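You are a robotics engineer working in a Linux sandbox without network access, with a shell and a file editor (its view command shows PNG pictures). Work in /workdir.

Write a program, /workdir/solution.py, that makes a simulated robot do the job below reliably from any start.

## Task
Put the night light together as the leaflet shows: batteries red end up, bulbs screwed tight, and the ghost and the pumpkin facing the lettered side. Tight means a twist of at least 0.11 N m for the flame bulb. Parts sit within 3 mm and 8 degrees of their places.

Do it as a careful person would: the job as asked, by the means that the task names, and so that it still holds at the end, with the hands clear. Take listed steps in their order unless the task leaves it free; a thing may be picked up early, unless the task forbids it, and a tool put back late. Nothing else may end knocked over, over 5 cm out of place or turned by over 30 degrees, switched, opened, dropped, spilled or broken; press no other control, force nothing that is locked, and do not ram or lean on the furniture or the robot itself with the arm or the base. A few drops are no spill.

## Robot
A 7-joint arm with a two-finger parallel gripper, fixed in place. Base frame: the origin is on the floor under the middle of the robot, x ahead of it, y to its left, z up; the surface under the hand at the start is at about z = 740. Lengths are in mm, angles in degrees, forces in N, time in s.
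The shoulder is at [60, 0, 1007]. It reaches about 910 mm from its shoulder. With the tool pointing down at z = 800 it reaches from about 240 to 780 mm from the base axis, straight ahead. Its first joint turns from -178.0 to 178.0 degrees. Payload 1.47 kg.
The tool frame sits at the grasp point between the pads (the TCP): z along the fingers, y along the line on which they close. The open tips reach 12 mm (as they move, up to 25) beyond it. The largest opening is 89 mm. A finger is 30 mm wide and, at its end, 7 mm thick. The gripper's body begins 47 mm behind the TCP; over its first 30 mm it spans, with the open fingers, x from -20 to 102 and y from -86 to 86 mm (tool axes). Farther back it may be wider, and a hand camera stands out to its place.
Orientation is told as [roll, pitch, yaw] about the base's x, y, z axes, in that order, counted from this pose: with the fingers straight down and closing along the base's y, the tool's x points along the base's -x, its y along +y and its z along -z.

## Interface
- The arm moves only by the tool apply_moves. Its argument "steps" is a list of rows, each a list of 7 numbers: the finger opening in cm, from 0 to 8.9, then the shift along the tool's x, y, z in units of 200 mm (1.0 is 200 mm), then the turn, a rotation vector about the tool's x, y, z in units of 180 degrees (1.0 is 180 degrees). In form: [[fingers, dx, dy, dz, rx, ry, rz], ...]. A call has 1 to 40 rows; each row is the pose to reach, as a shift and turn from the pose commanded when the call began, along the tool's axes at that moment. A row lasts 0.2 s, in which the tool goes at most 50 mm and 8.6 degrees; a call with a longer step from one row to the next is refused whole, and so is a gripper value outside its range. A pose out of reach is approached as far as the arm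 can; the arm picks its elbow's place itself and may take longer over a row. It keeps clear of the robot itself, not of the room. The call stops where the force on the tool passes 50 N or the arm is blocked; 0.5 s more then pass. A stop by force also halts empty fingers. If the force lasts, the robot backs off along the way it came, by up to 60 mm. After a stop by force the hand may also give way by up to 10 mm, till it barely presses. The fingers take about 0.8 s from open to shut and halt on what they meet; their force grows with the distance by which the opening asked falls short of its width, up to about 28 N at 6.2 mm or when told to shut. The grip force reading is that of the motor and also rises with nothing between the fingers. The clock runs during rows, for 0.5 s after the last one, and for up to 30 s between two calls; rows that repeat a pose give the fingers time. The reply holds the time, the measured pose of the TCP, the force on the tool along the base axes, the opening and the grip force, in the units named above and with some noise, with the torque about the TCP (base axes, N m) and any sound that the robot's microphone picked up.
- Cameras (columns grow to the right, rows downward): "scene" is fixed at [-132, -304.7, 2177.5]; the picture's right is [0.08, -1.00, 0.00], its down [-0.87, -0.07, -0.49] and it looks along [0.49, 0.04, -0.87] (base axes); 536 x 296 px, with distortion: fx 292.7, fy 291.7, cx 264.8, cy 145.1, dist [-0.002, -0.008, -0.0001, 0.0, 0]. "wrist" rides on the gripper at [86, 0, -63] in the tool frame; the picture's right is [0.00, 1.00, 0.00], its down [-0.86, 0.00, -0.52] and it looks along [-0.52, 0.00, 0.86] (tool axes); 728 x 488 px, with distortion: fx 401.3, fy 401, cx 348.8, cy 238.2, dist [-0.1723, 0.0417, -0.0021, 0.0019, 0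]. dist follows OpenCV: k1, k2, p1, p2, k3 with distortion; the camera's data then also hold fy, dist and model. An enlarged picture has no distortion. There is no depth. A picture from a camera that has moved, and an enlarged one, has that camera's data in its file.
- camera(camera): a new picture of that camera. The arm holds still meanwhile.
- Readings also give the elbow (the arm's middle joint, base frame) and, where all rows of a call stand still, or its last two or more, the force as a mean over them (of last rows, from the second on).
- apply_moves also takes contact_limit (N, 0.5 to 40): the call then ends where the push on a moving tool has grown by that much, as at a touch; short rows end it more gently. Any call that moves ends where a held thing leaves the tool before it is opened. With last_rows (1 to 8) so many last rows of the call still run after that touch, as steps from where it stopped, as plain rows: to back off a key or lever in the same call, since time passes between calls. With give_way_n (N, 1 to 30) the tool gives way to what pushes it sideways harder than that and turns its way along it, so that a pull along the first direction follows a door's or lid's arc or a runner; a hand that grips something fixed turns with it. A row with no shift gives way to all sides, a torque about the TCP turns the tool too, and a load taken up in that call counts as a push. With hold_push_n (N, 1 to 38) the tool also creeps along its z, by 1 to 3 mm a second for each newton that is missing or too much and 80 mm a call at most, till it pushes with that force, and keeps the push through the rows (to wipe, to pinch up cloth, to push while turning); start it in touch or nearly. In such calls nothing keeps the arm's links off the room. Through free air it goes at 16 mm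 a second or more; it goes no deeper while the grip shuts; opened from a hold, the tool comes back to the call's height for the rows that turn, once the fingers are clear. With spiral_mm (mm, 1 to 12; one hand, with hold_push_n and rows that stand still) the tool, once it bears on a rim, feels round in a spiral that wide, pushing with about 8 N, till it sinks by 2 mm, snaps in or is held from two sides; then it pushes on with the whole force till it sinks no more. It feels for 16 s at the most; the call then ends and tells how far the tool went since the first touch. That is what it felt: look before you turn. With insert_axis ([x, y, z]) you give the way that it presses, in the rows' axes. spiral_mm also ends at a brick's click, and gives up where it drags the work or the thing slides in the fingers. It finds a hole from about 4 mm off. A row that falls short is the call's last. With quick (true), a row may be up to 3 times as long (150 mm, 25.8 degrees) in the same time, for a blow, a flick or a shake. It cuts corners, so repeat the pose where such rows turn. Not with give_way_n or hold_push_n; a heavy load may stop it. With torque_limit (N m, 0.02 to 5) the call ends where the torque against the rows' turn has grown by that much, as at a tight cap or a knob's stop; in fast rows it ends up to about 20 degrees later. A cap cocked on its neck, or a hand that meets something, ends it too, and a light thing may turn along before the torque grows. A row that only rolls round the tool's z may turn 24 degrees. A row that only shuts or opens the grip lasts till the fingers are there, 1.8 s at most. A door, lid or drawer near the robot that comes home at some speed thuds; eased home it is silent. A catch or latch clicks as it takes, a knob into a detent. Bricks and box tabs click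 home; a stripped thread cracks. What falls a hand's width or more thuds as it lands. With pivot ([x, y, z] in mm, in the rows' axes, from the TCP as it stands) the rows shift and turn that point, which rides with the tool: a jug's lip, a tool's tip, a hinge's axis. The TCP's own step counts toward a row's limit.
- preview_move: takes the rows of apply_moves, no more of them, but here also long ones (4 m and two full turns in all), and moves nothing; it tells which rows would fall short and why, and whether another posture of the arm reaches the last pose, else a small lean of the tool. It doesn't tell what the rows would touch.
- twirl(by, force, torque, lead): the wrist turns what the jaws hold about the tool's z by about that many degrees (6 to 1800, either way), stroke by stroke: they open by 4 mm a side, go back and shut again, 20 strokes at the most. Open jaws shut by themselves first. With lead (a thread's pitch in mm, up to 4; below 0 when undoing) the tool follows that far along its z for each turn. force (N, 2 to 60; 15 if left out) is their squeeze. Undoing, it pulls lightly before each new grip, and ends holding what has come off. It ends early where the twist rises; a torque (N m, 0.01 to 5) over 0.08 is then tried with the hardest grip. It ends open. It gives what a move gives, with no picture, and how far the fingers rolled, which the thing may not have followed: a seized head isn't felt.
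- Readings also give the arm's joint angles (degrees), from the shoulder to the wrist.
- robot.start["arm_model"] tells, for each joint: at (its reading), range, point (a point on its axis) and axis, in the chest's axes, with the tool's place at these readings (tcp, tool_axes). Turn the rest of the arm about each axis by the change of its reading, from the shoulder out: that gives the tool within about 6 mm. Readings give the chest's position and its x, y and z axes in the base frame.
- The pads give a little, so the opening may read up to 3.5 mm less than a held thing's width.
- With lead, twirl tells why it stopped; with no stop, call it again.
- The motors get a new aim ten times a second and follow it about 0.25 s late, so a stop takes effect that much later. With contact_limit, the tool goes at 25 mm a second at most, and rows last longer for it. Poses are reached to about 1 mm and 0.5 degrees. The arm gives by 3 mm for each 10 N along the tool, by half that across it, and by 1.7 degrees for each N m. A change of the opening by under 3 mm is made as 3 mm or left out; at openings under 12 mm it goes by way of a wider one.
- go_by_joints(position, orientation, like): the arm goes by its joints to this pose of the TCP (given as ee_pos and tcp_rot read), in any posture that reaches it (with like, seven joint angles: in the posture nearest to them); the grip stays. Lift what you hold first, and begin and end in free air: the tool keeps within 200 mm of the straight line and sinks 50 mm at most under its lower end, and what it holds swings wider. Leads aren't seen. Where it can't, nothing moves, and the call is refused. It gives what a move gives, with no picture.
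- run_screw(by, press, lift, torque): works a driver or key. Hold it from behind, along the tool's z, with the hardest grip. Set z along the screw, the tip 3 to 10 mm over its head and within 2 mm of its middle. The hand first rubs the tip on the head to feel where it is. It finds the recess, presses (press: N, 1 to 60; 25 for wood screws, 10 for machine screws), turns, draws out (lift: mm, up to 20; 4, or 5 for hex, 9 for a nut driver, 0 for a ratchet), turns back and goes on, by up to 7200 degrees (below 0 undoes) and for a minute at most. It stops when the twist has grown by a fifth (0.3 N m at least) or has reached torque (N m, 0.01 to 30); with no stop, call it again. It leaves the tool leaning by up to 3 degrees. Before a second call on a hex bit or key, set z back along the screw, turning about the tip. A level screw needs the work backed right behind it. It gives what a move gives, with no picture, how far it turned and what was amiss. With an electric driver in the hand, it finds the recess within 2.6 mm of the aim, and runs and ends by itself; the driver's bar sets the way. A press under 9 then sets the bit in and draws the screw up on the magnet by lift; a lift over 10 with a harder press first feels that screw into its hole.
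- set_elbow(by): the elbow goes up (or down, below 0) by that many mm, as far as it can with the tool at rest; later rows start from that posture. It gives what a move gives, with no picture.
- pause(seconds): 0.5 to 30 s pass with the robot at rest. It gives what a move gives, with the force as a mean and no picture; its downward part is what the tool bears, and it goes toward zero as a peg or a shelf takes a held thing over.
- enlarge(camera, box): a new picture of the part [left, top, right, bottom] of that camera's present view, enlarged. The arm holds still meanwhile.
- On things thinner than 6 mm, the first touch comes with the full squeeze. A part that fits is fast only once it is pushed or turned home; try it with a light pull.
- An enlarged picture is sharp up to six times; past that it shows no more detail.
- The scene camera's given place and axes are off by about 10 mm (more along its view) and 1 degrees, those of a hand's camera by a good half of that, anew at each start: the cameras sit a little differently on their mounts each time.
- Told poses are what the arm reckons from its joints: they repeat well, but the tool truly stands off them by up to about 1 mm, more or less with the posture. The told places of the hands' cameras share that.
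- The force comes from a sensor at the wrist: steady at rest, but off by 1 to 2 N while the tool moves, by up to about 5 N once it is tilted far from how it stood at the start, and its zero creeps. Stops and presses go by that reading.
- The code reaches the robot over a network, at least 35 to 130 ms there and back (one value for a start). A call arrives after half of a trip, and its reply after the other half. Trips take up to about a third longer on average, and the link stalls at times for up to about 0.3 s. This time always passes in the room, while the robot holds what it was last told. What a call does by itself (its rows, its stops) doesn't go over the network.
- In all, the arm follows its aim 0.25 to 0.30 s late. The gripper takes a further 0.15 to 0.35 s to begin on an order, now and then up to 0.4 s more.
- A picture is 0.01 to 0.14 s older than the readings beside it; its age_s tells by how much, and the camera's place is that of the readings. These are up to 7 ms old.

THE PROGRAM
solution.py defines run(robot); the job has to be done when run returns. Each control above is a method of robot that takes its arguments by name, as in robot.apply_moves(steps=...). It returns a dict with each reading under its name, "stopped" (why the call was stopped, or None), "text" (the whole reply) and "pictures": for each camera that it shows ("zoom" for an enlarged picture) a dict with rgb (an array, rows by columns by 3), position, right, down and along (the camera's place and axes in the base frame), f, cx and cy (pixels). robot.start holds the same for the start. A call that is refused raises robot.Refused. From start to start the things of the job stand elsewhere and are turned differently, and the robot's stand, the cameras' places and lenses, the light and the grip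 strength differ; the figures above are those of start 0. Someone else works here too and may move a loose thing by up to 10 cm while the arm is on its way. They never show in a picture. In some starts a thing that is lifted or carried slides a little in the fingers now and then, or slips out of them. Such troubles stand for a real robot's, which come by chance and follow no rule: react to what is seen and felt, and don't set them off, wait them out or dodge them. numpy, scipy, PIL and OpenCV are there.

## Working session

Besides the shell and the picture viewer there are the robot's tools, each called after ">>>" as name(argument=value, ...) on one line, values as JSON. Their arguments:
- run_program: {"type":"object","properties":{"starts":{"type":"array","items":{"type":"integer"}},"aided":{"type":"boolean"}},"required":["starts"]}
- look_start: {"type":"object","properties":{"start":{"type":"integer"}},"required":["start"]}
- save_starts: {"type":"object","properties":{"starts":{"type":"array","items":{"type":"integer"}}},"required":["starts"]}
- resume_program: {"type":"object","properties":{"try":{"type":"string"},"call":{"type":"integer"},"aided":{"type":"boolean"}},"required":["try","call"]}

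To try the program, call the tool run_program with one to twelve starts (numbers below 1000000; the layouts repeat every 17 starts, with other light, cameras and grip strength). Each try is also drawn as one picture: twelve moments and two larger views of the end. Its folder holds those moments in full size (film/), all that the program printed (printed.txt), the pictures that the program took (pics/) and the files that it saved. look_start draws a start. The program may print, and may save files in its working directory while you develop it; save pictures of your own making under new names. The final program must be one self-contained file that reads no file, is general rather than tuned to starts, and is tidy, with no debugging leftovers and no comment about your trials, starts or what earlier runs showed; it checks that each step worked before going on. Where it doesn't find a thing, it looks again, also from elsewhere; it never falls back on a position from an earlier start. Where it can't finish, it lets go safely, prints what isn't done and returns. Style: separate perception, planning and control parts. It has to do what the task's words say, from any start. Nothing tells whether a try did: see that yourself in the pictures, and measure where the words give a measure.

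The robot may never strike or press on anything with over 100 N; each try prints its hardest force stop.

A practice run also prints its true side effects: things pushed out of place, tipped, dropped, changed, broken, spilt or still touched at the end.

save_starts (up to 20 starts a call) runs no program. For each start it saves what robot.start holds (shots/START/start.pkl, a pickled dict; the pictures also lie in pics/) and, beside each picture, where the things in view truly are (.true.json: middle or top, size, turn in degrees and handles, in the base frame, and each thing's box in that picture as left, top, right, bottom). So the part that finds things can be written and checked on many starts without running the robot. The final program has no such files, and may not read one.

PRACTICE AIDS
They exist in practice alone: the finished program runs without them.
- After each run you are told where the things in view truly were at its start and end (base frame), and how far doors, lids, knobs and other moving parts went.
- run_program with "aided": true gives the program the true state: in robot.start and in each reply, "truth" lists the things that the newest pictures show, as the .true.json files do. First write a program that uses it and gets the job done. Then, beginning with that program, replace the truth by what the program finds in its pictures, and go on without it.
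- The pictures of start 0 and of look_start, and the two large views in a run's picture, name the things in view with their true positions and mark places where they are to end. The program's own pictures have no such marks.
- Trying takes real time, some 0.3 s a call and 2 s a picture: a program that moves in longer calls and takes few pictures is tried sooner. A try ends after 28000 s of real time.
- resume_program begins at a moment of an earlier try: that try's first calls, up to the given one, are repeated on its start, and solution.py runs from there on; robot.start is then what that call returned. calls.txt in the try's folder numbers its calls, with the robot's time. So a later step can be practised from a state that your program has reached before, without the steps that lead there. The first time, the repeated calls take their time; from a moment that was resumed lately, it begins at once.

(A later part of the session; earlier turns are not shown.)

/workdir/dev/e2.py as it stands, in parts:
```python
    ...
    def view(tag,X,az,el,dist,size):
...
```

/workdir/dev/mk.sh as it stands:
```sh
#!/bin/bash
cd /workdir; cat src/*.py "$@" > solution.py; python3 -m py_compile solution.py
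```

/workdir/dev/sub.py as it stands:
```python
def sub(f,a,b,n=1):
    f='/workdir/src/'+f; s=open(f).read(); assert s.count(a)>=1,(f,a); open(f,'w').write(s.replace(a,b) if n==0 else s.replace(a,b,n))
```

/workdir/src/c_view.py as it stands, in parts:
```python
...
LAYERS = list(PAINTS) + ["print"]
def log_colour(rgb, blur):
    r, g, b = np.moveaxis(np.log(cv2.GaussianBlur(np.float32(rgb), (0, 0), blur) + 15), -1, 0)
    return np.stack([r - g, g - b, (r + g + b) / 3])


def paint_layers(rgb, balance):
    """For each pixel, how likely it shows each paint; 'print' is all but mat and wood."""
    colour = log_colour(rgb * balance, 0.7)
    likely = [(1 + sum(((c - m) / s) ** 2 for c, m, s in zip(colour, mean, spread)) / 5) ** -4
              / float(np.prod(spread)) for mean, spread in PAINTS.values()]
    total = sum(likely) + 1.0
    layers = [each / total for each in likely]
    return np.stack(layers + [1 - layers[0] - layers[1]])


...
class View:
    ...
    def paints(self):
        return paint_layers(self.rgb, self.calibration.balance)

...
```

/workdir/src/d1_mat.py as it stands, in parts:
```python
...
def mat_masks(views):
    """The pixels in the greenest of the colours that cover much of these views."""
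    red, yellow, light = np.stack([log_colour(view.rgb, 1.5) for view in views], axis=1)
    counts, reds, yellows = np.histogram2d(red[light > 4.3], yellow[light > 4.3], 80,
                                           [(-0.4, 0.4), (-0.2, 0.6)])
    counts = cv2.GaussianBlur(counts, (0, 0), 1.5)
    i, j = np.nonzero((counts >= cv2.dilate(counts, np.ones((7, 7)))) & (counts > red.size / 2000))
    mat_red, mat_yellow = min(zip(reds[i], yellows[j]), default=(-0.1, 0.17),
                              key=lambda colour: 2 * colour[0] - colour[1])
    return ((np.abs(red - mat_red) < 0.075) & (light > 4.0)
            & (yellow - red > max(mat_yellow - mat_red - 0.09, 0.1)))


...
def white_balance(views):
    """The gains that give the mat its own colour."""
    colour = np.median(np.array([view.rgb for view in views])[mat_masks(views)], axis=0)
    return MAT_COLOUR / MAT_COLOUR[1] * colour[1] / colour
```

>>> run_program(starts=[1000,1001,1002,1003,1004,1005,1006,1007,1008,1009,1010,1011], aided=false)

```text
start 1000: the program ran to its end; ended at 1073 s after 396 calls; force stops 0; side effects: none; picture: runs/027_start1000/film.png
truly, at the start (base frame, mm): candle stand middle [624.0, 278.0, 809.0], turned 118.0 degrees; drip collar middle [410.0, 381.0, 755.0], turned 177.0 degrees; battery middle [391.0, 253.0, 771.0], turned 46.0 degrees; drip collar middle [332.0, 421.0, 755.0], turned -43.0 degrees; battery middle [145.0, 502.0, 765.0], turned -20.0 degrees; drip collar middle [166.0, 418.0, 755.0], turned 104.0 degrees; battery middle [502.0, 531.0, 747.0], turned 135.0 degrees; ghost shade middle [881.0, 118.0, 776.0], turned -139.0 degrees; pumpkin shade middle [514.0, 127.0, 774.0], turned 26.0 degrees; candy corn shade middle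 [713.0, 58.0, 777.0], turned -180.0 degrees; flame bulb middle [633.0, 95.0, 761.0], turned 79.0 degrees; flame bulb middle [753.0, -117.0, 761.0], turned 11.0 degrees; flame bulb middle [663.0, 3.0, 761.0], turned -55.0 degrees
truly, at the end (base frame, mm): candle stand middle [624.0, 279.0, 809.0], turned 118.0 degrees; drip collar middle [587.0, 350.0, 795.0], turned -170.0 degrees; drip collar middle [662.0, 208.0, 795.0], turned -60.0 degrees; drip collar middle [624.0, 279.0, 820.0], turned 42.0 degrees; ghost shade middle [661.0, 208.0, 890.0], turned 118.0 degrees; pumpkin shade middle [624.0, 278.0, 913.0], turned 118.0 degrees; candy corn shade middle [588.0, 349.0, 891.0], turned -136.0 degrees; flame bulb middle [587.0, 350.0, 866.0], turned 147.0 degrees; flame bulb middle [624.0, 279.0, 891.0], turned -104.0 degrees; flame bulb middle [661.0, 208.0, 866.0], turned -87.0 degrees; lamp board middle [542.0, 229.0, 751.0], turned -43.0 degrees
The night light is put together.

start 1001: the program ran to its end; ended at 1082 s after 395 calls; force stops 0; side effects: none; picture: runs/027_start1001/film.png
truly, at the start (base frame, mm): candle stand middle [459.0, -210.0, 809.0], turned -90.0 degrees; drip collar middle [328.0, -242.0, 755.0], turned 99.0 degrees; battery middle [594.0, -125.0, 747.0], turned -92.0 degrees; drip collar middle [350.0, 98.0, 755.0], turned 2.0 degrees; battery middle [513.0, 190.0, 771.0], turned -6.0 degrees; drip collar middle [297.0, 183.0, 755.0], turned -23.0 degrees; battery middle [546.0, 138.0, 771.0], turned -19.0 degrees; ghost shade middle [396.0, -635.0, 776.0], turned 165.0 degrees; pumpkin shade middle [292.0, -351.0, 774.0], turned -63.0 degrees; candy corn shade middle [278.0, -588.0, 777.0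], turned -49.0 degrees; flame bulb middle [491.0, -442.0, 761.0], turned -31.0 degrees; flame bulb middle [603.0, -555.0, 753.0], turned 69.0 degrees; flame bulb middle [344.0, -539.0, 761.0], turned 76.0 degrees; lamp board middle [399.0, -210.0, 751.0], turned -90.0 degrees; night light leaflet middle [737.0, -229.0, 873.0], turned -101.0 degrees
truly, at the end (base frame, mm): candle stand middle [459.0, -209.0, 809.0], turned -90.0 degrees; drip collar middle [458.0, -129.0, 795.0], turned 85.0 degrees; drip collar middle [459.0, -289.0, 795.0], turned -59.0 degrees; drip collar middle [458.0, -209.0, 820.0], turned -69.0 degrees; ghost shade middle [459.0, -129.0, 890.0], turned -90.0 degrees; pumpkin shade middle [459.0, -209.0, 913.0], turned -90.0 degrees; candy corn shade middle [458.0, -289.0, 891.0], turned -3.0 degrees; flame bulb middle [459.0, -289.0, 866.0], turned -127.0 degrees; flame bulb middle [459.0, -209.0, 891.0], turned 83.0 degrees; flame bulb middle [458.0, -129.0, 866.0], turned 40.0 degrees; lamp board middle [399.0, -210.0, 751.0], turned -90.0 degrees; night light leaflet middle [737.0, -229.0, 873.0], turned -101.0 degrees
battery, middle tube: the battery is out of the hand's reach
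The night light is put together.

start 1002: the program ran to its end; ended at 983 s after 356 calls; force stops 0; side effects: none; picture: runs/027_start1002/film.png
truly, at the start (base frame, mm): candle stand middle [367.0, 424.0, 809.0], turned -45.0 degrees; drip collar middle [189.0, 419.0, 755.0], turned 22.0 degrees; battery middle [361.0, 569.0, 771.0], turned -169.0 degrees; drip collar middle [66.0, 475.0, 755.0], turned 158.0 degrees; battery middle [175.0, 692.0, 771.0], turned -32.0 degrees; drip collar middle [154.0, 786.0, 754.0], turned 137.0 degrees; battery middle [168.0, 600.0, 771.0], turned -68.0 degrees; ghost shade middle [590.0, 233.0, 776.0], turned 74.0 degrees; pumpkin shade middle [271.0, 320.0, 774.0], turned 0.0 degrees; flame bulb middle [534.0, 272.0, 761.0], turned 152.0 degrees; flame bulb middle [726.0, 261.0, 753.0], turned 1.0 degrees
truly, at the end (base frame, mm): candle stand middle [367.0, 423.0, 809.0], turned -45.0 degrees; drip collar middle [424.0, 366.0, 795.0], turned -7.0 degrees; drip collar middle [311.0, 480.0, 795.0], turned 162.0 degrees; drip collar middle [367.0, 423.0, 820.0], turned 17.0 degrees; ghost shade middle [311.0, 480.0, 890.0], turned -45.0 degrees; pumpkin shade middle [366.0, 422.0, 913.0], turned -43.0 degrees; candy corn shade middle [424.0, 366.0, 891.0], turned -125.0 degrees; flame bulb middle [311.0, 480.0, 866.0], turned 148.0 degrees; flame bulb middle [423.0, 366.0, 866.0], turned -30.0 degrees; flame bulb middle [367.0, 423.0, 891.0], turned -123.0 degrees; lamp board middle [325.0, 381.0, 751.0], turned -45.0 degrees; night light leaflet middle [499.0, 614.0, 873.0], turned -43.0 degrees
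truly, parts that move: brown carton left bottom flap turns from 90 (shut) to 0 (open) degrees: 0 at the start, 0 to 0 on the way, 0 at the end; brown carton left wall turns from 90 (shut) to 0 (open) degrees: 2 at the start, 2 to 2 on the way, 2 at the end
The night light is put together.

start 1003: the program ran to its end; ended at 920 s after 331 calls; force stops 0; side effects: none; picture: runs/027_start1003/film.png
truly, at the start (base frame, mm): candle stand middle [561.0, 163.0, 809.0], turned -132.0 degrees; drip collar middle [448.0, 263.0, 755.0], turned -138.0 degrees; battery middle [527.0, 275.0, 771.0], turned 43.0 degrees; drip collar middle [177.0, 385.0, 755.0], turned 27.0 degrees; battery middle [131.0, 462.0, 765.0], turned -69.0 degrees; drip collar middle [298.0, 429.0, 755.0], turned 135.0 degrees; battery middle [223.0, 346.0, 771.0], turned 40.0 degrees; ghost shade middle [675.0, -131.0, 776.0], turned 50.0 degrees; pumpkin shade middle [584.0, 327.0, 774.0], turned 124.0 degrees; candy corn shade middle [837.0, 4.0, 777.0], turned -122.0 degrees; flame bulb middle [562.0, 34.0, 761.0], turned -66.0 degrees; flame bulb middle [853.0, 148.0, 753.0], turned 35.0 degrees; flame bulb middle [761.0, -118.0, 761.0], turned -177.0 degrees; lamp board middle [501.0, 204.0, 751.0], turned -45.0 degrees
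truly, at the end (base frame, mm): candle stand middle [560.0, 164.0, 809.0], turned -133.0 degrees; drip collar middle [614.0, 223.0, 795.0], turned -165.0 degrees; drip collar middle [560.0, 164.0, 820.0], turned -21.0 degrees; drip collar middle [505.0, 105.0, 795.0], turned 93.0 degrees; ghost shade middle [615.0, 223.0, 890.0], turned -133.0 degrees; pumpkin shade middle [560.0, 164.0, 913.0], turned -129.0 degrees; candy corn shade middle [506.0, 105.0, 891.0], turned -104.0 degrees; flame bulb middle [614.0, 223.0, 866.0], turned 157.0 degrees; flame bulb middle [560.0, 164.0, 891.0], turned 46.0 degrees; flame bulb middle [506.0, 105.0, 866.0], turned -41.0 degrees; lamp board middle [501.0, 204.0, 751.0], turned -45.0 degrees; night light leaflet middle [698.0, 478.0, 873.0], turned -42.0 degrees
The night light is put together.

start 1004: the program did not end by itself; ended at 51 s after 29 calls; force stops 0; side effects: none; picture: runs/027_start1004/film.png
truly, at the start (base frame, mm): candle stand middle [564.0, 317.0, 809.0], turned -28.0 degrees; drip collar middle [412.0, 265.0, 755.0], turned -167.0 degrees; battery middle [295.0, 292.0, 771.0], turned 1.0 degrees; drip collar middle [373.0, 589.0, 755.0], turned -29.0 degrees; battery middle [280.0, 423.0, 771.0], turned 50.0 degrees; drip collar middle [222.0, 527.0, 755.0], turned -107.0 degrees; battery middle [158.0, 455.0, 771.0], turned -116.0 degrees; ghost shade middle [911.0, -88.0, 770.0], turned -112.0 degrees; pumpkin shade middle [535.0, 101.0, 774.0], turned 64.0 degrees; candy corn shade middle [611.0, -28.0, 777.0], turned -135.0 degrees; flame bulb middle [689.0, 98.0, 761.0], turned -5.0 degrees; flame bulb middle [679.0, -44.0, 761.0], turned 66.0 degrees; flame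 bulb middle [820.0, 134.0, 761.0], turned -79.0 degrees
truly, at the end (base frame, mm): candle stand middle [564.0, 317.0, 809.0], turned -28.0 degrees; drip collar middle [412.0, 265.0, 755.0], turned -167.0 degrees; battery middle [295.0, 292.0, 771.0], turned 1.0 degrees; drip collar middle [373.0, 589.0, 755.0], turned -29.0 degrees; battery middle [280.0, 423.0, 771.0], turned 50.0 degrees; drip collar middle [222.0, 527.0, 755.0], turned -107.0 degrees; battery middle [158.0, 455.0, 771.0], turned -116.0 degrees; ghost shade middle [911.0, -88.0, 770.0], turned -112.0 degrees; pumpkin shade middle [535.0, 101.0, 774.0], turned 64.0 degrees; candy corn shade middle [611.0, -28.0, 777.0], turned -135.0 degrees; flame bulb middle [689.0, 98.0, 761.0], turned -5.0 degrees; flame bulb middle [679.0, -44.0, 761.0], turned 66.0 degrees; flame bulb middle [820.0, 134.0, 761.0], turned -79.0 degrees; night light leaflet middle [709.0, 478.0, 873.0], turned -45.0 degrees; lamp board middle [515.0, 236.0, 751.0], turned -46.0 degrees

start 1005: the program ran to its end; ended at 946 s after 339 calls; force stops 0; side effects: none; picture: runs/027_start1005/film.png
truly, at the start (base frame, mm): candle stand middle [359.0, 189.0, 809.0], turned -60.0 degrees; drip collar middle [361.0, 368.0, 755.0], turned 55.0 degrees; battery middle [235.0, 335.0, 771.0], turned 48.0 degrees; drip collar middle [149.0, 407.0, 755.0], turned 28.0 degrees; battery middle [5.0, 489.0, 765.0], turned 134.0 degrees; drip collar middle [262.0, 662.0, 755.0], turned 127.0 degrees; battery middle [300.0, 482.0, 771.0], turned 88.0 degrees; ghost shade middle [740.0, 175.0, 776.0], turned -133.0 degrees; pumpkin shade middle [535.0, 331.0, 774.0], turned -50.0 degrees; candy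 corn shade middle [714.0, -37.0, 777.0], turned 151.0 degrees; flame bulb middle [640.0, 252.0, 761.0], turned -173.0 degrees; flame bulb middle [740.0, 62.0, 761.0], turned -117.0 degrees; flame bulb middle [672.0, 103.0, 761.0], turned -63.0 degrees; lamp board middle [431.0, 275.0, 751.0], turned -45.0 degrees
truly, at the end (base frame, mm): candle stand middle [358.0, 189.0, 809.0], turned -61.0 degrees; drip collar middle [358.0, 189.0, 820.0], turned 20.0 degrees; drip collar middle [397.0, 118.0, 795.0], turned -35.0 degrees; drip collar middle [319.0, 259.0, 795.0], turned 126.0 degrees; ghost shade middle [318.0, 258.0, 890.0], turned -64.0 degrees; pumpkin shade middle [358.0, 189.0, 913.0], turned -58.0 degrees; candy corn shade middle [398.0, 118.0, 891.0], turned -175.0 degrees; flame bulb middle [397.0, 119.0, 866.0], turned -69.0 degrees; flame bulb middle [358.0, 189.0, 891.0], turned 72.0 degrees; flame bulb middle [319.0, 259.0, 866.0], turned 102.0 degrees; lamp board middle [431.0, 275.0, 751.0], turned -45.0 degrees
The night light is put together.

start 1006: the program ran to its end; ended at 1102 s after 381 calls; force stops 0; side effects: none; picture: runs/027_start1006/film.png
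truly, at the start (base frame, mm): candle stand middle [515.0, -144.0, 809.0], turned -88.0 degrees; drip collar middle [353.0, -144.0, 755.0], turned 29.0 degrees; battery middle [353.0, -276.0, 771.0], turned 176.0 degrees; drip collar middle [300.0, 75.0, 755.0], turned 167.0 degrees; battery middle [559.0, 54.0, 771.0], turned 4.0 degrees; drip collar middle [539.0, 167.0, 755.0], turned -57.0 degrees; ghost shade middle [284.0, -691.0, 770.0], turned 31.0 degrees; pumpkin shade middle [421.0, -409.0, 774.0], turned 80.0 degrees; candy corn shade middle [517.0, -583.0, 777.0], turned -110.0 degrees; flame bulb middle [301.0, -307.0, 761.0], turned -142.0 degrees; flame bulb middle [544.0, -481.0, 761.0], turned -71.0 degrees; flame bulb middle [435.0, -518.0, 761.0], turned -85.0 degrees; lamp board middle [402.0, -205.0, 751.0], turned -90.0 degrees
truly, at the end (base frame, mm): candle stand middle [515.0, -143.0, 809.0], turned -88.0 degrees; drip collar middle [519.0, -223.0, 795.0], turned 30.0 degrees; drip collar middle [515.0, -143.0, 820.0], turned 121.0 degrees; drip collar middle [512.0, -63.0, 795.0], turned -74.0 degrees; ghost shade middle [512.0, -62.0, 890.0], turned -88.0 degrees; pumpkin shade middle [515.0, -143.0, 913.0], turned -88.0 degrees; candy corn shade middle [519.0, -222.0, 891.0], turned -71.0 degrees; flame bulb middle [512.0, -63.0, 866.0], turned 55.0 degrees; flame bulb middle [515.0, -143.0, 891.0], turned 66.0 degrees; flame bulb middle [518.0, -223.0, 866.0], turned -109.0 degrees; night light leaflet middle [695.0, -135.0, 873.0], turned -94.0 degrees; lamp board middle [402.0, -205.0, 751.0], turned -90.0 degrees
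ghost, left tube: the ghost slipped out of the fingers
The night light is put together.

start 1007: the program ran to its end; ended at 995 s after 359 calls; force stops 0; side effects: none; picture: runs/027_start1007/film.png
truly, at the start (base frame, mm): candle stand middle [538.0, -147.0, 809.0], turned 100.0 degrees; drip collar middle [375.0, -124.0, 755.0], turned -178.0 degrees; battery middle [622.0, 30.0, 765.0], turned -152.0 degrees; drip collar middle [332.0, 129.0, 755.0], turned 80.0 degrees; battery middle [645.0, 177.0, 747.0], turned -90.0 degrees; drip collar middle [415.0, 263.0, 755.0], turned 159.0 degrees; ghost shade middle [413.0, -423.0, 776.0], turned 126.0 degrees; pumpkin shade middle [363.0, -208.0, 774.0], turned 92.0 degrees; candy corn shade middle [592.0, -435.0, 777.0], turned 158.0 degrees; flame bulb middle [455.0, -330.0, 761.0], turned 37.0 degrees; flame bulb middle [631.0, -508.0, 755.0], turned -153.0 degrees; flame bulb middle [586.0, -577.0, 761.0], turned -158.0 degrees; lamp board middle [449.0, -160.0, 751.0], turned -90.0 degrees; night light leaflet middle [756.0, -232.0, 873.0], turned -89.0 degrees
truly, at the end (base frame, mm): candle stand middle [538.0, -147.0, 809.0], turned 100.0 degrees; drip collar middle [525.0, -68.0, 795.0], turned -179.0 degrees; drip collar middle [539.0, -146.0, 820.0], turned 43.0 degrees; drip collar middle [552.0, -226.0, 795.0], turned 94.0 degrees; ghost shade middle [552.0, -226.0, 890.0], turned 99.0 degrees; pumpkin shade middle [539.0, -146.0, 913.0], turned 100.0 degrees; candy corn shade middle [525.0, -68.0, 891.0], turned -177.0 degrees; flame bulb middle [552.0, -225.0, 866.0], turned -81.0 degrees; flame bulb middle [538.0, -147.0, 891.0], turned -113.0 degrees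; flame bulb middle [525.0, -68.0, 866.0], turned 52.0 degrees; lamp board middle [449.0, -160.0, 751.0], turned -90.0 degrees; night light leaflet middle [756.0, -232.0, 873.0], turned -89.0 degrees
truly, parts that move: brown carton left bottom flap turns from 90 (shut) to 0 (open) degrees: 0 at the start, 0 to 0 on the way, 0 at the end; brown carton front bottom flap turns from 90 (shut) to 0 (open) degrees: 0 at the start, 0 to 0 on the way, 0 at the end; brown carton back bottom flap turns from 90 (shut) to 0 (open) degrees: 0 at the start, 0 to 0 on the way, 0 at the end; brown carton back wall turns from 90 (shut) to 0 (open) degrees: 178 at the start, 178 to 178 on the way, 178 at the end; brown carton left wall turns from 90 (shut) to 0 (open) degrees: 2 at the start, 2 to 2 on the way, 2 at the end
The night light is put together.

start 1008: the program ran to its end; ended at 1099 s after 430 calls; force stops 0; side effects: none; picture: runs/027_start1008/film.png
truly, at the start (base frame, mm): candle stand middle [509.0, -110.0, 809.0], turned -90.0 degrees; drip collar middle [388.0, 98.0, 755.0], turned 58.0 degrees; battery middle [575.0, 91.0, 771.0], turned -115.0 degrees; ghost shade middle [433.0, -369.0, 776.0], turned 59.0 degrees; pumpkin shade middle [414.0, -164.0, 774.0], turned -30.0 degrees; candy corn shade middle [554.0, -427.0, 777.0], turned -54.0 degrees; flame bulb middle [486.0, -278.0, 761.0], turned 7.0 degrees; flame bulb middle [436.0, -570.0, 755.0], turned 146.0 degrees; flame bulb middle [634.0, -529.0, 755.0], turned 108.0 degrees; lamp board middle [449.0, -110.0, 751.0], turned -90.0 degrees
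truly, at the end (base frame, mm): candle stand middle [509.0, -109.0, 809.0], turned -90.0 degrees; drip collar middle [509.0, -110.0, 820.0], turned 29.0 degrees; drip collar middle [509.0, -30.0, 795.0], turned 95.0 degrees; drip collar middle [509.0, -190.0, 795.0], turned 115.0 degrees; ghost shade middle [510.0, -30.0, 890.0], turned -90.0 degrees; pumpkin shade middle [508.0, -109.0, 913.0], turned -92.0 degrees; candy corn shade middle [509.0, -189.0, 891.0], turned 4.0 degrees; flame bulb middle [509.0, -109.0, 891.0], turned 37.0 degrees; flame bulb middle [509.0, -189.0, 866.0], turned -88.0 degrees; flame bulb middle [509.0, -29.0, 866.0], turned 69.0 degrees; lamp board middle [449.0, -110.0, 751.0], turned -90.0 degrees; night light leaflet middle [778.0, -76.0, 873.0], turned -90.0 degrees
truly, parts that move: brown carton left bottom flap turns from 90 (shut) to 0 (open) degrees: 0 at the start, 0 to 0 on the way, 0 at the end
collar, left tube: the fingers missed the collar
collar, left tube: the collar wasn't where it had been seen
The night light is put together.

start 1009: the program ran to its end; ended at 961 s after 339 calls; force stops 0; side effects: none; picture: runs/027_start1009/film.png
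truly, at the start (base frame, mm): candle stand middle [438.0, 353.0, 809.0], turned -45.0 degrees; drip collar middle [273.0, 368.0, 755.0], turned 148.0 degrees; drip collar middle [133.0, 665.0, 754.0], turned 119.0 degrees; drip collar middle [204.0, 566.0, 755.0], turned -163.0 degrees; ghost shade middle [754.0, 76.0, 776.0], turned -87.0 degrees; pumpkin shade middle [530.0, 185.0, 774.0], turned -36.0 degrees; candy corn shade middle [745.0, 179.0, 777.0], turned -130.0 degrees; flame bulb middle [455.0, 141.0, 761.0], turned -26.0 degrees; flame bulb middle [672.0, -84.0, 753.0], turned -80.0 degrees; flame bulb middle [678.0, 151.0, 761.0], turned -138.0 degrees; lamp board middle [395.0, 310.0, 751.0], turned -45.0 degrees
truly, at the end (base frame, mm): candle stand middle [438.0, 352.0, 809.0], turned -45.0 degrees; drip collar middle [381.0, 409.0, 795.0], turned 148.0 degrees; drip collar middle [438.0, 352.0, 820.0], turned 75.0 degrees; drip collar middle [495.0, 296.0, 795.0], turned 166.0 degrees; ghost shade middle [382.0, 409.0, 890.0], turned -46.0 degrees; pumpkin shade middle [438.0, 353.0, 913.0], turned -46.0 degrees; candy corn shade middle [496.0, 296.0, 891.0], turned -114.0 degrees; flame bulb middle [495.0, 296.0, 866.0], turned -55.0 degrees; flame bulb middle [438.0, 352.0, 891.0], turned -100.0 degrees; flame bulb middle [381.0, 409.0, 866.0], turned 134.0 degrees; lamp board middle [395.0, 310.0, 751.0], turned -45.0 degrees; night light leaflet middle [642.0, 519.0, 873.0], turned -57.0 degrees
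The night light is put together.

start 1010: the program ran to its end; ended at 1036 s after 360 calls; force stops 0; side effects: none; picture: runs/027_start1010/film.png
truly, at the start (base frame, mm): candle stand middle [558.0, -195.0, 809.0], turned -101.0 degrees; drip collar middle [388.0, -75.0, 755.0], turned 84.0 degrees; battery middle [362.0, -17.0, 771.0], turned 125.0 degrees; drip collar middle [396.0, 87.0, 755.0], turned 47.0 degrees; battery middle [591.0, 131.0, 771.0], turned -173.0 degrees; drip collar middle [592.0, 27.0, 755.0], turned -32.0 degrees; battery middle [491.0, 232.0, 765.0], turned -171.0 degrees; ghost shade middle [416.0, -697.0, 770.0], turned -100.0 degrees; candy corn shade middle [393.0, -619.0, 777.0], turned -105.0 degrees; flame bulb middle [611.0, -555.0, 755.0], turned 168.0 degrees; flame bulb middle [357.0, -452.0, 761.0], turned 133.0 degrees; lamp board middle [449.0, -210.0, 751.0], turned -90.0 degrees
truly, at the end (base frame, mm): candle stand middle [557.0, -195.0, 809.0], turned -101.0 degrees; drip collar middle [541.0, -274.0, 795.0], turned 44.0 degrees; drip collar middle [573.0, -117.0, 795.0], turned -8.0 degrees; drip collar middle [557.0, -195.0, 820.0], turned -54.0 degrees; ghost shade middle [573.0, -116.0, 890.0], turned -103.0 degrees; pumpkin shade middle [558.0, -195.0, 913.0], turned -101.0 degrees; candy corn shade middle [541.0, -273.0, 891.0], turned -74.0 degrees; flame bulb middle [557.0, -195.0, 891.0], turned 156.0 degrees; flame bulb middle [573.0, -117.0, 866.0], turned 49.0 degrees; flame bulb middle [541.0, -273.0, 866.0], turned -105.0 degrees; lamp board middle [449.0, -210.0, 751.0], turned -90.0 degrees; night light leaflet middle [770.0, -259.0, 873.0], turned -97.0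 degrees
collar, left tube: the fingers missed the collar
The night light is put together.

start 1011: the program ran to its end; ended at 1048 s after 364 calls; force stops 0; side effects: none; picture: runs/027_start1011/film.png
truly, at the start (base frame, mm): candle stand middle [327.0, -98.0, 809.0], turned -67.0 degrees; drip collar middle [439.0, 99.0, 755.0], turned -137.0 degrees; drip collar middle [587.0, 168.0, 755.0], turned -63.0 degrees; drip collar middle [395.0, 293.0, 755.0], turned 60.0 degrees; ghost shade middle [626.0, -510.0, 770.0], turned 7.0 degrees; pumpkin shade middle [488.0, -178.0, 774.0], turned 85.0 degrees; candy corn shade middle [383.0, -509.0, 777.0], turned 154.0 degrees; flame bulb middle [353.0, -324.0, 761.0], turned -107.0 degrees; flame bulb middle [629.0, -350.0, 755.0], turned -81.0 degrees; flame bulb middle [351.0, -403.0, 761.0], turned -117.0 degrees; lamp board middle [439.0, -107.0, 751.0], turned -91.0 degrees
truly, at the end (base frame, mm): candle stand middle [326.0, -98.0, 809.0], turned -69.0 degrees; drip collar middle [355.0, -174.0, 795.0], turned -175.0 degrees; drip collar middle [326.0, -99.0, 820.0], turned -101.0 degrees; drip collar middle [298.0, -24.0, 795.0], turned -10.0 degrees; ghost shade middle [298.0, -25.0, 890.0], turned -72.0 degrees; pumpkin shade middle [326.0, -98.0, 913.0], turned -69.0 degrees; candy corn shade middle [355.0, -174.0, 891.0], turned 175.0 degrees; flame bulb middle [355.0, -173.0, 866.0], turned 52.0 degrees; flame bulb middle [326.0, -98.0, 891.0], turned 53.0 degrees; flame bulb middle [298.0, -24.0, 866.0], turned 76.0 degrees; lamp board middle [439.0, -107.0, 751.0], turned -91.0 degrees
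The night light is put together.
```

```bash
cd /workdir; ls -la runs/027_start1004 runs/027_start1004/pics; cat runs/027_start1004/printed.txt; cat runs/027_start1004/calls.txt; free -m; cat /sys/fs/cgroup/memory.max /sys/fs/cgroup/memory.events /sys/fs/cgroup/memory.peak 2>/dev/null; dmesg 2>/dev/null | tail
```

```text
runs/027_start1004:
total 1368
drwxr-xr-x   4 agent agent    4096 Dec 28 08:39 .
drwxr-xr-x 101 agent agent    4096 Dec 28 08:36 ..
-rw-r--r--   1 agent agent     577 Jan  1  1970 calls.txt
drwxr-xr-x   2 agent agent    4096 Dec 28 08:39 film
-rw-r--r--   1 agent agent 1265187 Jan  1  1970 film.png
drwxr-xr-x   2 agent agent    4096 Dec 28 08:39 pics
-rw-r--r--   1 agent agent       0 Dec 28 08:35 printed.txt
-rw-r--r--   1 agent agent  113946 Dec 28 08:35 solution.py

runs/027_start1004/pics:
total 4920
drwxr-xr-x 2 agent agent   4096 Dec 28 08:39 .
drwxr-xr-x 4 agent agent   4096 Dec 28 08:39 ..
-rw-r--r-- 1 agent agent    273 Jan  1  1970 000_scene.json
-rw-r--r-- 1 agent agent 248249 Jan  1  1970 000_scene.png
-rw-r--r-- 1 agent agent    273 Jan  1  1970 000_wrist.json
-rw-r--r-- 1 agent agent 434037 Jan  1  1970 000_wrist.png
-rw-r--r-- 1 agent agent    276 Jan  1  1970 005_wrist.json
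-rw-r--r-- 1 agent agent 439797 Jan  1  1970 005_wrist.png
-rw-r--r-- 1 agent agent    279 Jan  1  1970 011_wrist.json
-rw-r--r-- 1 agent agent 393706 Jan  1  1970 011_wrist.png
-rw-r--r-- 1 agent agent    278 Jan  1  1970 013_wrist.json
-rw-r--r-- 1 agent agent 409021 Jan  1  1970 013_wrist.png
-rw-r--r-- 1 agent agent    277 Jan  1  1970 019_wrist.json
-rw-r--r-- 1 agent agent 411860 Jan  1  1970 019_wrist.png
-rw-r--r-- 1 agent agent    278 Jan  1  1970 022_wrist.json
-rw-r--r-- 1 agent agent 394881 Jan  1  1970 022_wrist.png
-rw-r--r-- 1 agent agent    276 Jan  1  1970 026_wrist.json
-rw-r--r-- 1 agent agent 465608 Jan  1  1970 026_wrist.png
-rw-r--r-- 1 agent agent    277 Jan  1  1970 029_wrist.json
-rw-r--r-- 1 agent agent 427246 Jan  1  1970 029_wrist.png
-rw-r--r-- 1 agent agent    278 Jan  1  1970 031_wrist.json
-rw-r--r-- 1 agent agent 437574 Jan  1  1970 031_wrist.png
-rw-r--r-- 1 agent agent    276 Jan  1  1970 034_wrist.json
-rw-r--r-- 1 agent agent 451199 Jan  1  1970 034_wrist.png
-rw-r--r-- 1 agent agent    276 Jan  1  1970 036_wrist.json
-rw-r--r-- 1 agent agent 442461 Jan  1  1970 036_wrist.png
1 1.2 s apply_moves
2 4.2 s go_by_joints
3 6.0 s apply_moves
4 6.0 s camera
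5 9.7 s apply_moves
6 10.6 s apply_moves
7 12.3 s go_by_joints
8 13.4 s apply_moves
9 13.5 s camera
10 16.2 s apply_moves
11 16.3 s camera
12 19.0 s apply_moves
13 19.9 s apply_moves
14 22.1 s go_by_joints
15 23.3 s apply_moves
16 23.4 s camera
17 26.8 s apply_moves
18 26.9 s camera
19 35.9 s apply_moves
20 38.3 s apply_moves
21 38.4 s camera
22 41.4 s apply_moves
23 41.5 s camera
24 44.6 s apply_moves
25 44.7 s camera
26 47.9 s apply_moves
27 48.0 s camera
28 50.6 s apply_moves
29 50.8 s camera
               total        used        free      shared  buff/cache   available
Mem:            3984         365        3444          13         408        3619
Swap:              0           0           0
```

```bash
cd /workdir; grep -n "\.paints\b\|\.paint(" src/*.py; for s in 31 215; do grep -B8 -A6 "missed the collar" runs/026_start$s/dev.log | cut -c1-200; echo; done; grep -l "out of the hand" runs/*/dev.log runs/*/printed.txt; grep -c "missed" runs/01[89]*/dev.log runs/02[56]*/dev.log | grep -v ":0"
```

```text
src/a_geom.py:129:        self.paints = [row[2] for row in profile]
src/a_geom.py:145:        rising = [i for i, band in enumerate(self.bands) if band[1] > 0 and self.paints[i]]
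src/a_geom.py:181:                                               self.paints):
src/a_geom.py:196:            if r > 0 and (self.paints[i] or self.paints[i - 1]):
src/a_geom.py:203:            if not self.paints[i] or normal[0] < 0.05:
src/c_view.py:145:        return sum(self.paints[LAYERS.index(name)] for name in names)
src/c_view.py:174:            paints = {paint for shape, _ in body for paint in shape.paints if paint in PAINTS}
src/c_view.py:175:            self._search(view, tangents[keep], span, view.paint(*paints))
src/d2_find.py:79:                right = view.paints[skin.layers[front], v, u]
src/d2_find.py:80:                wrong = (1 - right) * (1 - 0.7 * view.paints[-1, v, u])
src/d2_find.py:104:        desk = sum(np.sum(1 - view.paint("print")[band]) for view, band in zip(self.views, bands))
src/d2_find.py:117:            marked += visible * sample(view.paint(paint), pixels)
src/d2_find.py:379:    return np.sum(view.paint(paint)[view.silhouette([cloud], 0.0)] > 0.8) * pixel ** 2
  27    52s  face pumpkin True 25 err [-1.1  0.1  0.4] tilt 0/0 yaw -1
  27    52s  face ghost True -139 err [-0.1  0.7 -0.9] tilt 1/0 yaw 0
  34    89s  untwist [-13.8 -40.7  40.  136.4  48.3  52.3 -44.1] [ 39.1 -29.8  -1.7 136.7   6.5  40.7 -13.5]
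  38    93s  find_stand 4 1.0 (array([623.1, 278.8, 746.4]), np.float64(117.6))
  38    93s  parts 4 [('bulb', [158.0, -36.0], 90), ('bulb', [242.0, -84.0], 89)] missing []
  38    93s STEP collar 0 real 196 cpu 36
  38    93s GRASP collar 0 ('collar', 'fit', 'cost 1.3 skew 0 lean 0 pitch 0', array([408.6, 381.7, 755.3]))
  41   104s  relocate collar True 0.85 [ 0.4 -0.  -0. ] err [-1.   0.7  0.3] tilt 0/0
  47   116s PRINT collar, left tube: the fingers missed the collar
  47   116s STEP collar 0 real 222 cpu 37
  47   116s GRASP collar 0 ('collar', 'fit', 'cost 1.3 skew 0 lean 1 pitch 0', array([164.4, 418.8, 754.7]))
  51   128s  untwist [ 32.7  -5.5  42.4 131.2   5.5  52.3 -51. ] [ 74.   -9.5   1.5 106.3   0.8  82.5 -47.2]
  54   133s  relocate collar True 0.86 [0.5 0.3 2. ] err [-1.2  1.2  1.7] tilt 0/0
  54   133s  vanished [('collar', array([409. , 381.7, 755.3]))]
  58   141s  find_stand 2 0.99 (array([623.1, 278.9, 746.5]), np.float64(117.7))

  19    30s  untwist [ 46.9 -16.9  38.3 123.5 -13.5  44.7  48.6] [ 90.  -13.3  -0.1 120.1 -27.9  51.2  58. ]
  32    52s  calibrate 10 0.97 [-2.9  0.9 -3.1] [-0.5 -0.1  0.6] [448.8 350.9 746. ] [-3.7 -4.3  0. ]
  32    52s  parts 10 [('collar', [-18.0, -53.0], 0), ('collar', [-304.0, -69.0], 0), ('pumpkin', [171.0, -78.0], 0), ('collar', [-344.0, 165.0], 15), ('ghost', [407.0, 94.0], 1), ('bulb', [88.0, -27.
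  32    52s  face pumpkin False 73 err [ 0.3 -2.1 -0.3] tilt 0/0 yaw -2
  32    52s  face ghost False 64 err [ 0.3 -1.9  0.2] tilt 1/0 yaw 11
  32    52s STEP collar 0 real 152 cpu 31
  32    52s GRASP collar 0 ('collar', 'fit', 'cost 1.3 skew 0 lean 0 pitch 0', array([380.8, 249.2, 755.2]))
  35    84s  relocate collar True 0.81 [ 0.2  0.1 -0.4] err [ 1.  -0.8 -0.2] tilt 0/0
  41    95s PRINT collar, left tube: the fingers missed the collar
  41    95s STEP collar 0 real 197 cpu 33
  41    95s GRASP collar 0 ('collar', 'fit', 'cost 1.3 skew 0 lean 0 pitch -0', array([166.9, 439.7, 754.5]))
  44   102s  relocate collar True 0.89 [ 0.8 -0.1  1. ] err [-0.3 -1.3  0.5] tilt 0/0
  48   111s  grip 32.6 21.3 [-0.1 -0.1  0.6] [ 74.8  15.7   1.4 132.2  -0.3  32.2 -97. ]
  49   112s DROP collar 139
  51   114s   stop apply_moves  [0.1, 0.2, -0.4] [('heard', 'thud')]

runs/024_start211/dev.log
runs/024_start218/dev.log
runs/024_start211/printed.txt
runs/024_start218/printed.txt
runs/027_start1001/printed.txt
runs/018_start22/dev.log:1
runs/018_start24/dev.log:1
runs/018_start32/dev.log:1
runs/018_start8/dev.log:1
runs/019_start21/dev.log:2
runs/019_start34/dev.log:1
runs/025_start311/dev.log:1
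runs/026_start215/dev.log:1
runs/026_start31/dev.log:1
```

```bash
cd /workdir; python3 - <<'E'
exec(open('/workdir/dev/sub.py').read())
sub('c_view.py','''    """For each pixel, how likely it shows each paint; 'print' is all but mat and wood."""''',
'''    """For each pixel, how likely it shows each paint, in 255ths; 'print' is all but the desk."""''')
sub('c_view.py','''    return np.stack(layers + [1 - layers[0] - layers[1]])''','''    layers.append(1 - layers[0] - layers[1])
    return np.stack([np.uint8(255 * layer + 0.5) for layer in layers])''')
sub('c_view.py','''        return sum(self.paints[LAYERS.index(name)] for name in names)''','''        return sum(np.float32(self.paints[LAYERS.index(name)]) for name in names) / 255''')
sub('d2_find.py','''right = view.paints[skin.layers[front], v, u]
''','''right = view.paints[skin.layers[front], v, u] / 255
''')
sub('d2_find.py','''(1 - 0.7 * view.paints[-1, v, u])''','''(1 - 0.7 / 255 * view.paints[-1, v, u])''')
sub('d1_mat.py','''    red, yellow, light = np.stack([log_colour(view.rgb, 1.5) for view in views], axis=1)
''','''    colours = [log_colour(view.rgb, 1.5) for view in views]
    red, yellow, light = np.stack([colour[:, ::3, ::3] for colour in colours], axis=1)
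''')
sub('d1_mat.py','''    return ((np.abs(red - mat_red) < 0.075) & (light > 4.0)
            & (yellow - red > max(mat_yellow - mat_red - 0.09, 0.1)))
''','''    return [(np.abs(red - mat_red) < 0.075) & (light > 4.0)
            & (yellow - red > max(mat_yellow - mat_red - 0.09, 0.1))
            for red, yellow, light in colours]
''')
sub('d1_mat.py','''    colour = np.median(np.array([view.rgb for view in views])[mat_masks(views)], axis=0)
''','''    colour = np.median(np.vstack([view.rgb[mask] for view, mask in zip(views, mat_masks(views))]),
                       axis=0)
''')
E
dev/mk.sh; sed -i 's/^print(calibrate/list(matched_rays(V[1:])); mem("sift"); print(calibrate/' /tmp/f.py; python3 /tmp/f.py 027_start1004
```

```text
import peak MB 117 now 108 cpu 0.9
views peak MB 131 now 131 cpu 1.0
bal peak MB 196 now 144 cpu 1.5
mat peak MB 202 now 137 cpu 2.0
leaflet peak MB 202 now 194 cpu 3.1
stand peak MB 202 now 194 cpu 3.8
[560.49852459 323.133675   746.        ]
sift peak MB 240 now 214 cpu 5.8
0.9609104403760514
calib peak MB 259 now 259 cpu 14.1
fix peak MB 297 now 259 cpu 15.2
parts peak MB 297 now 259 cpu 26.9
['collar', 'collar', 'collar', 'corn', 'pumpkin', 'bulb', 'ghost', 'bulb', 'bulb', 'cup', 'cup', 'battery', 'cup', 'battery', 'battery'] uint8
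```

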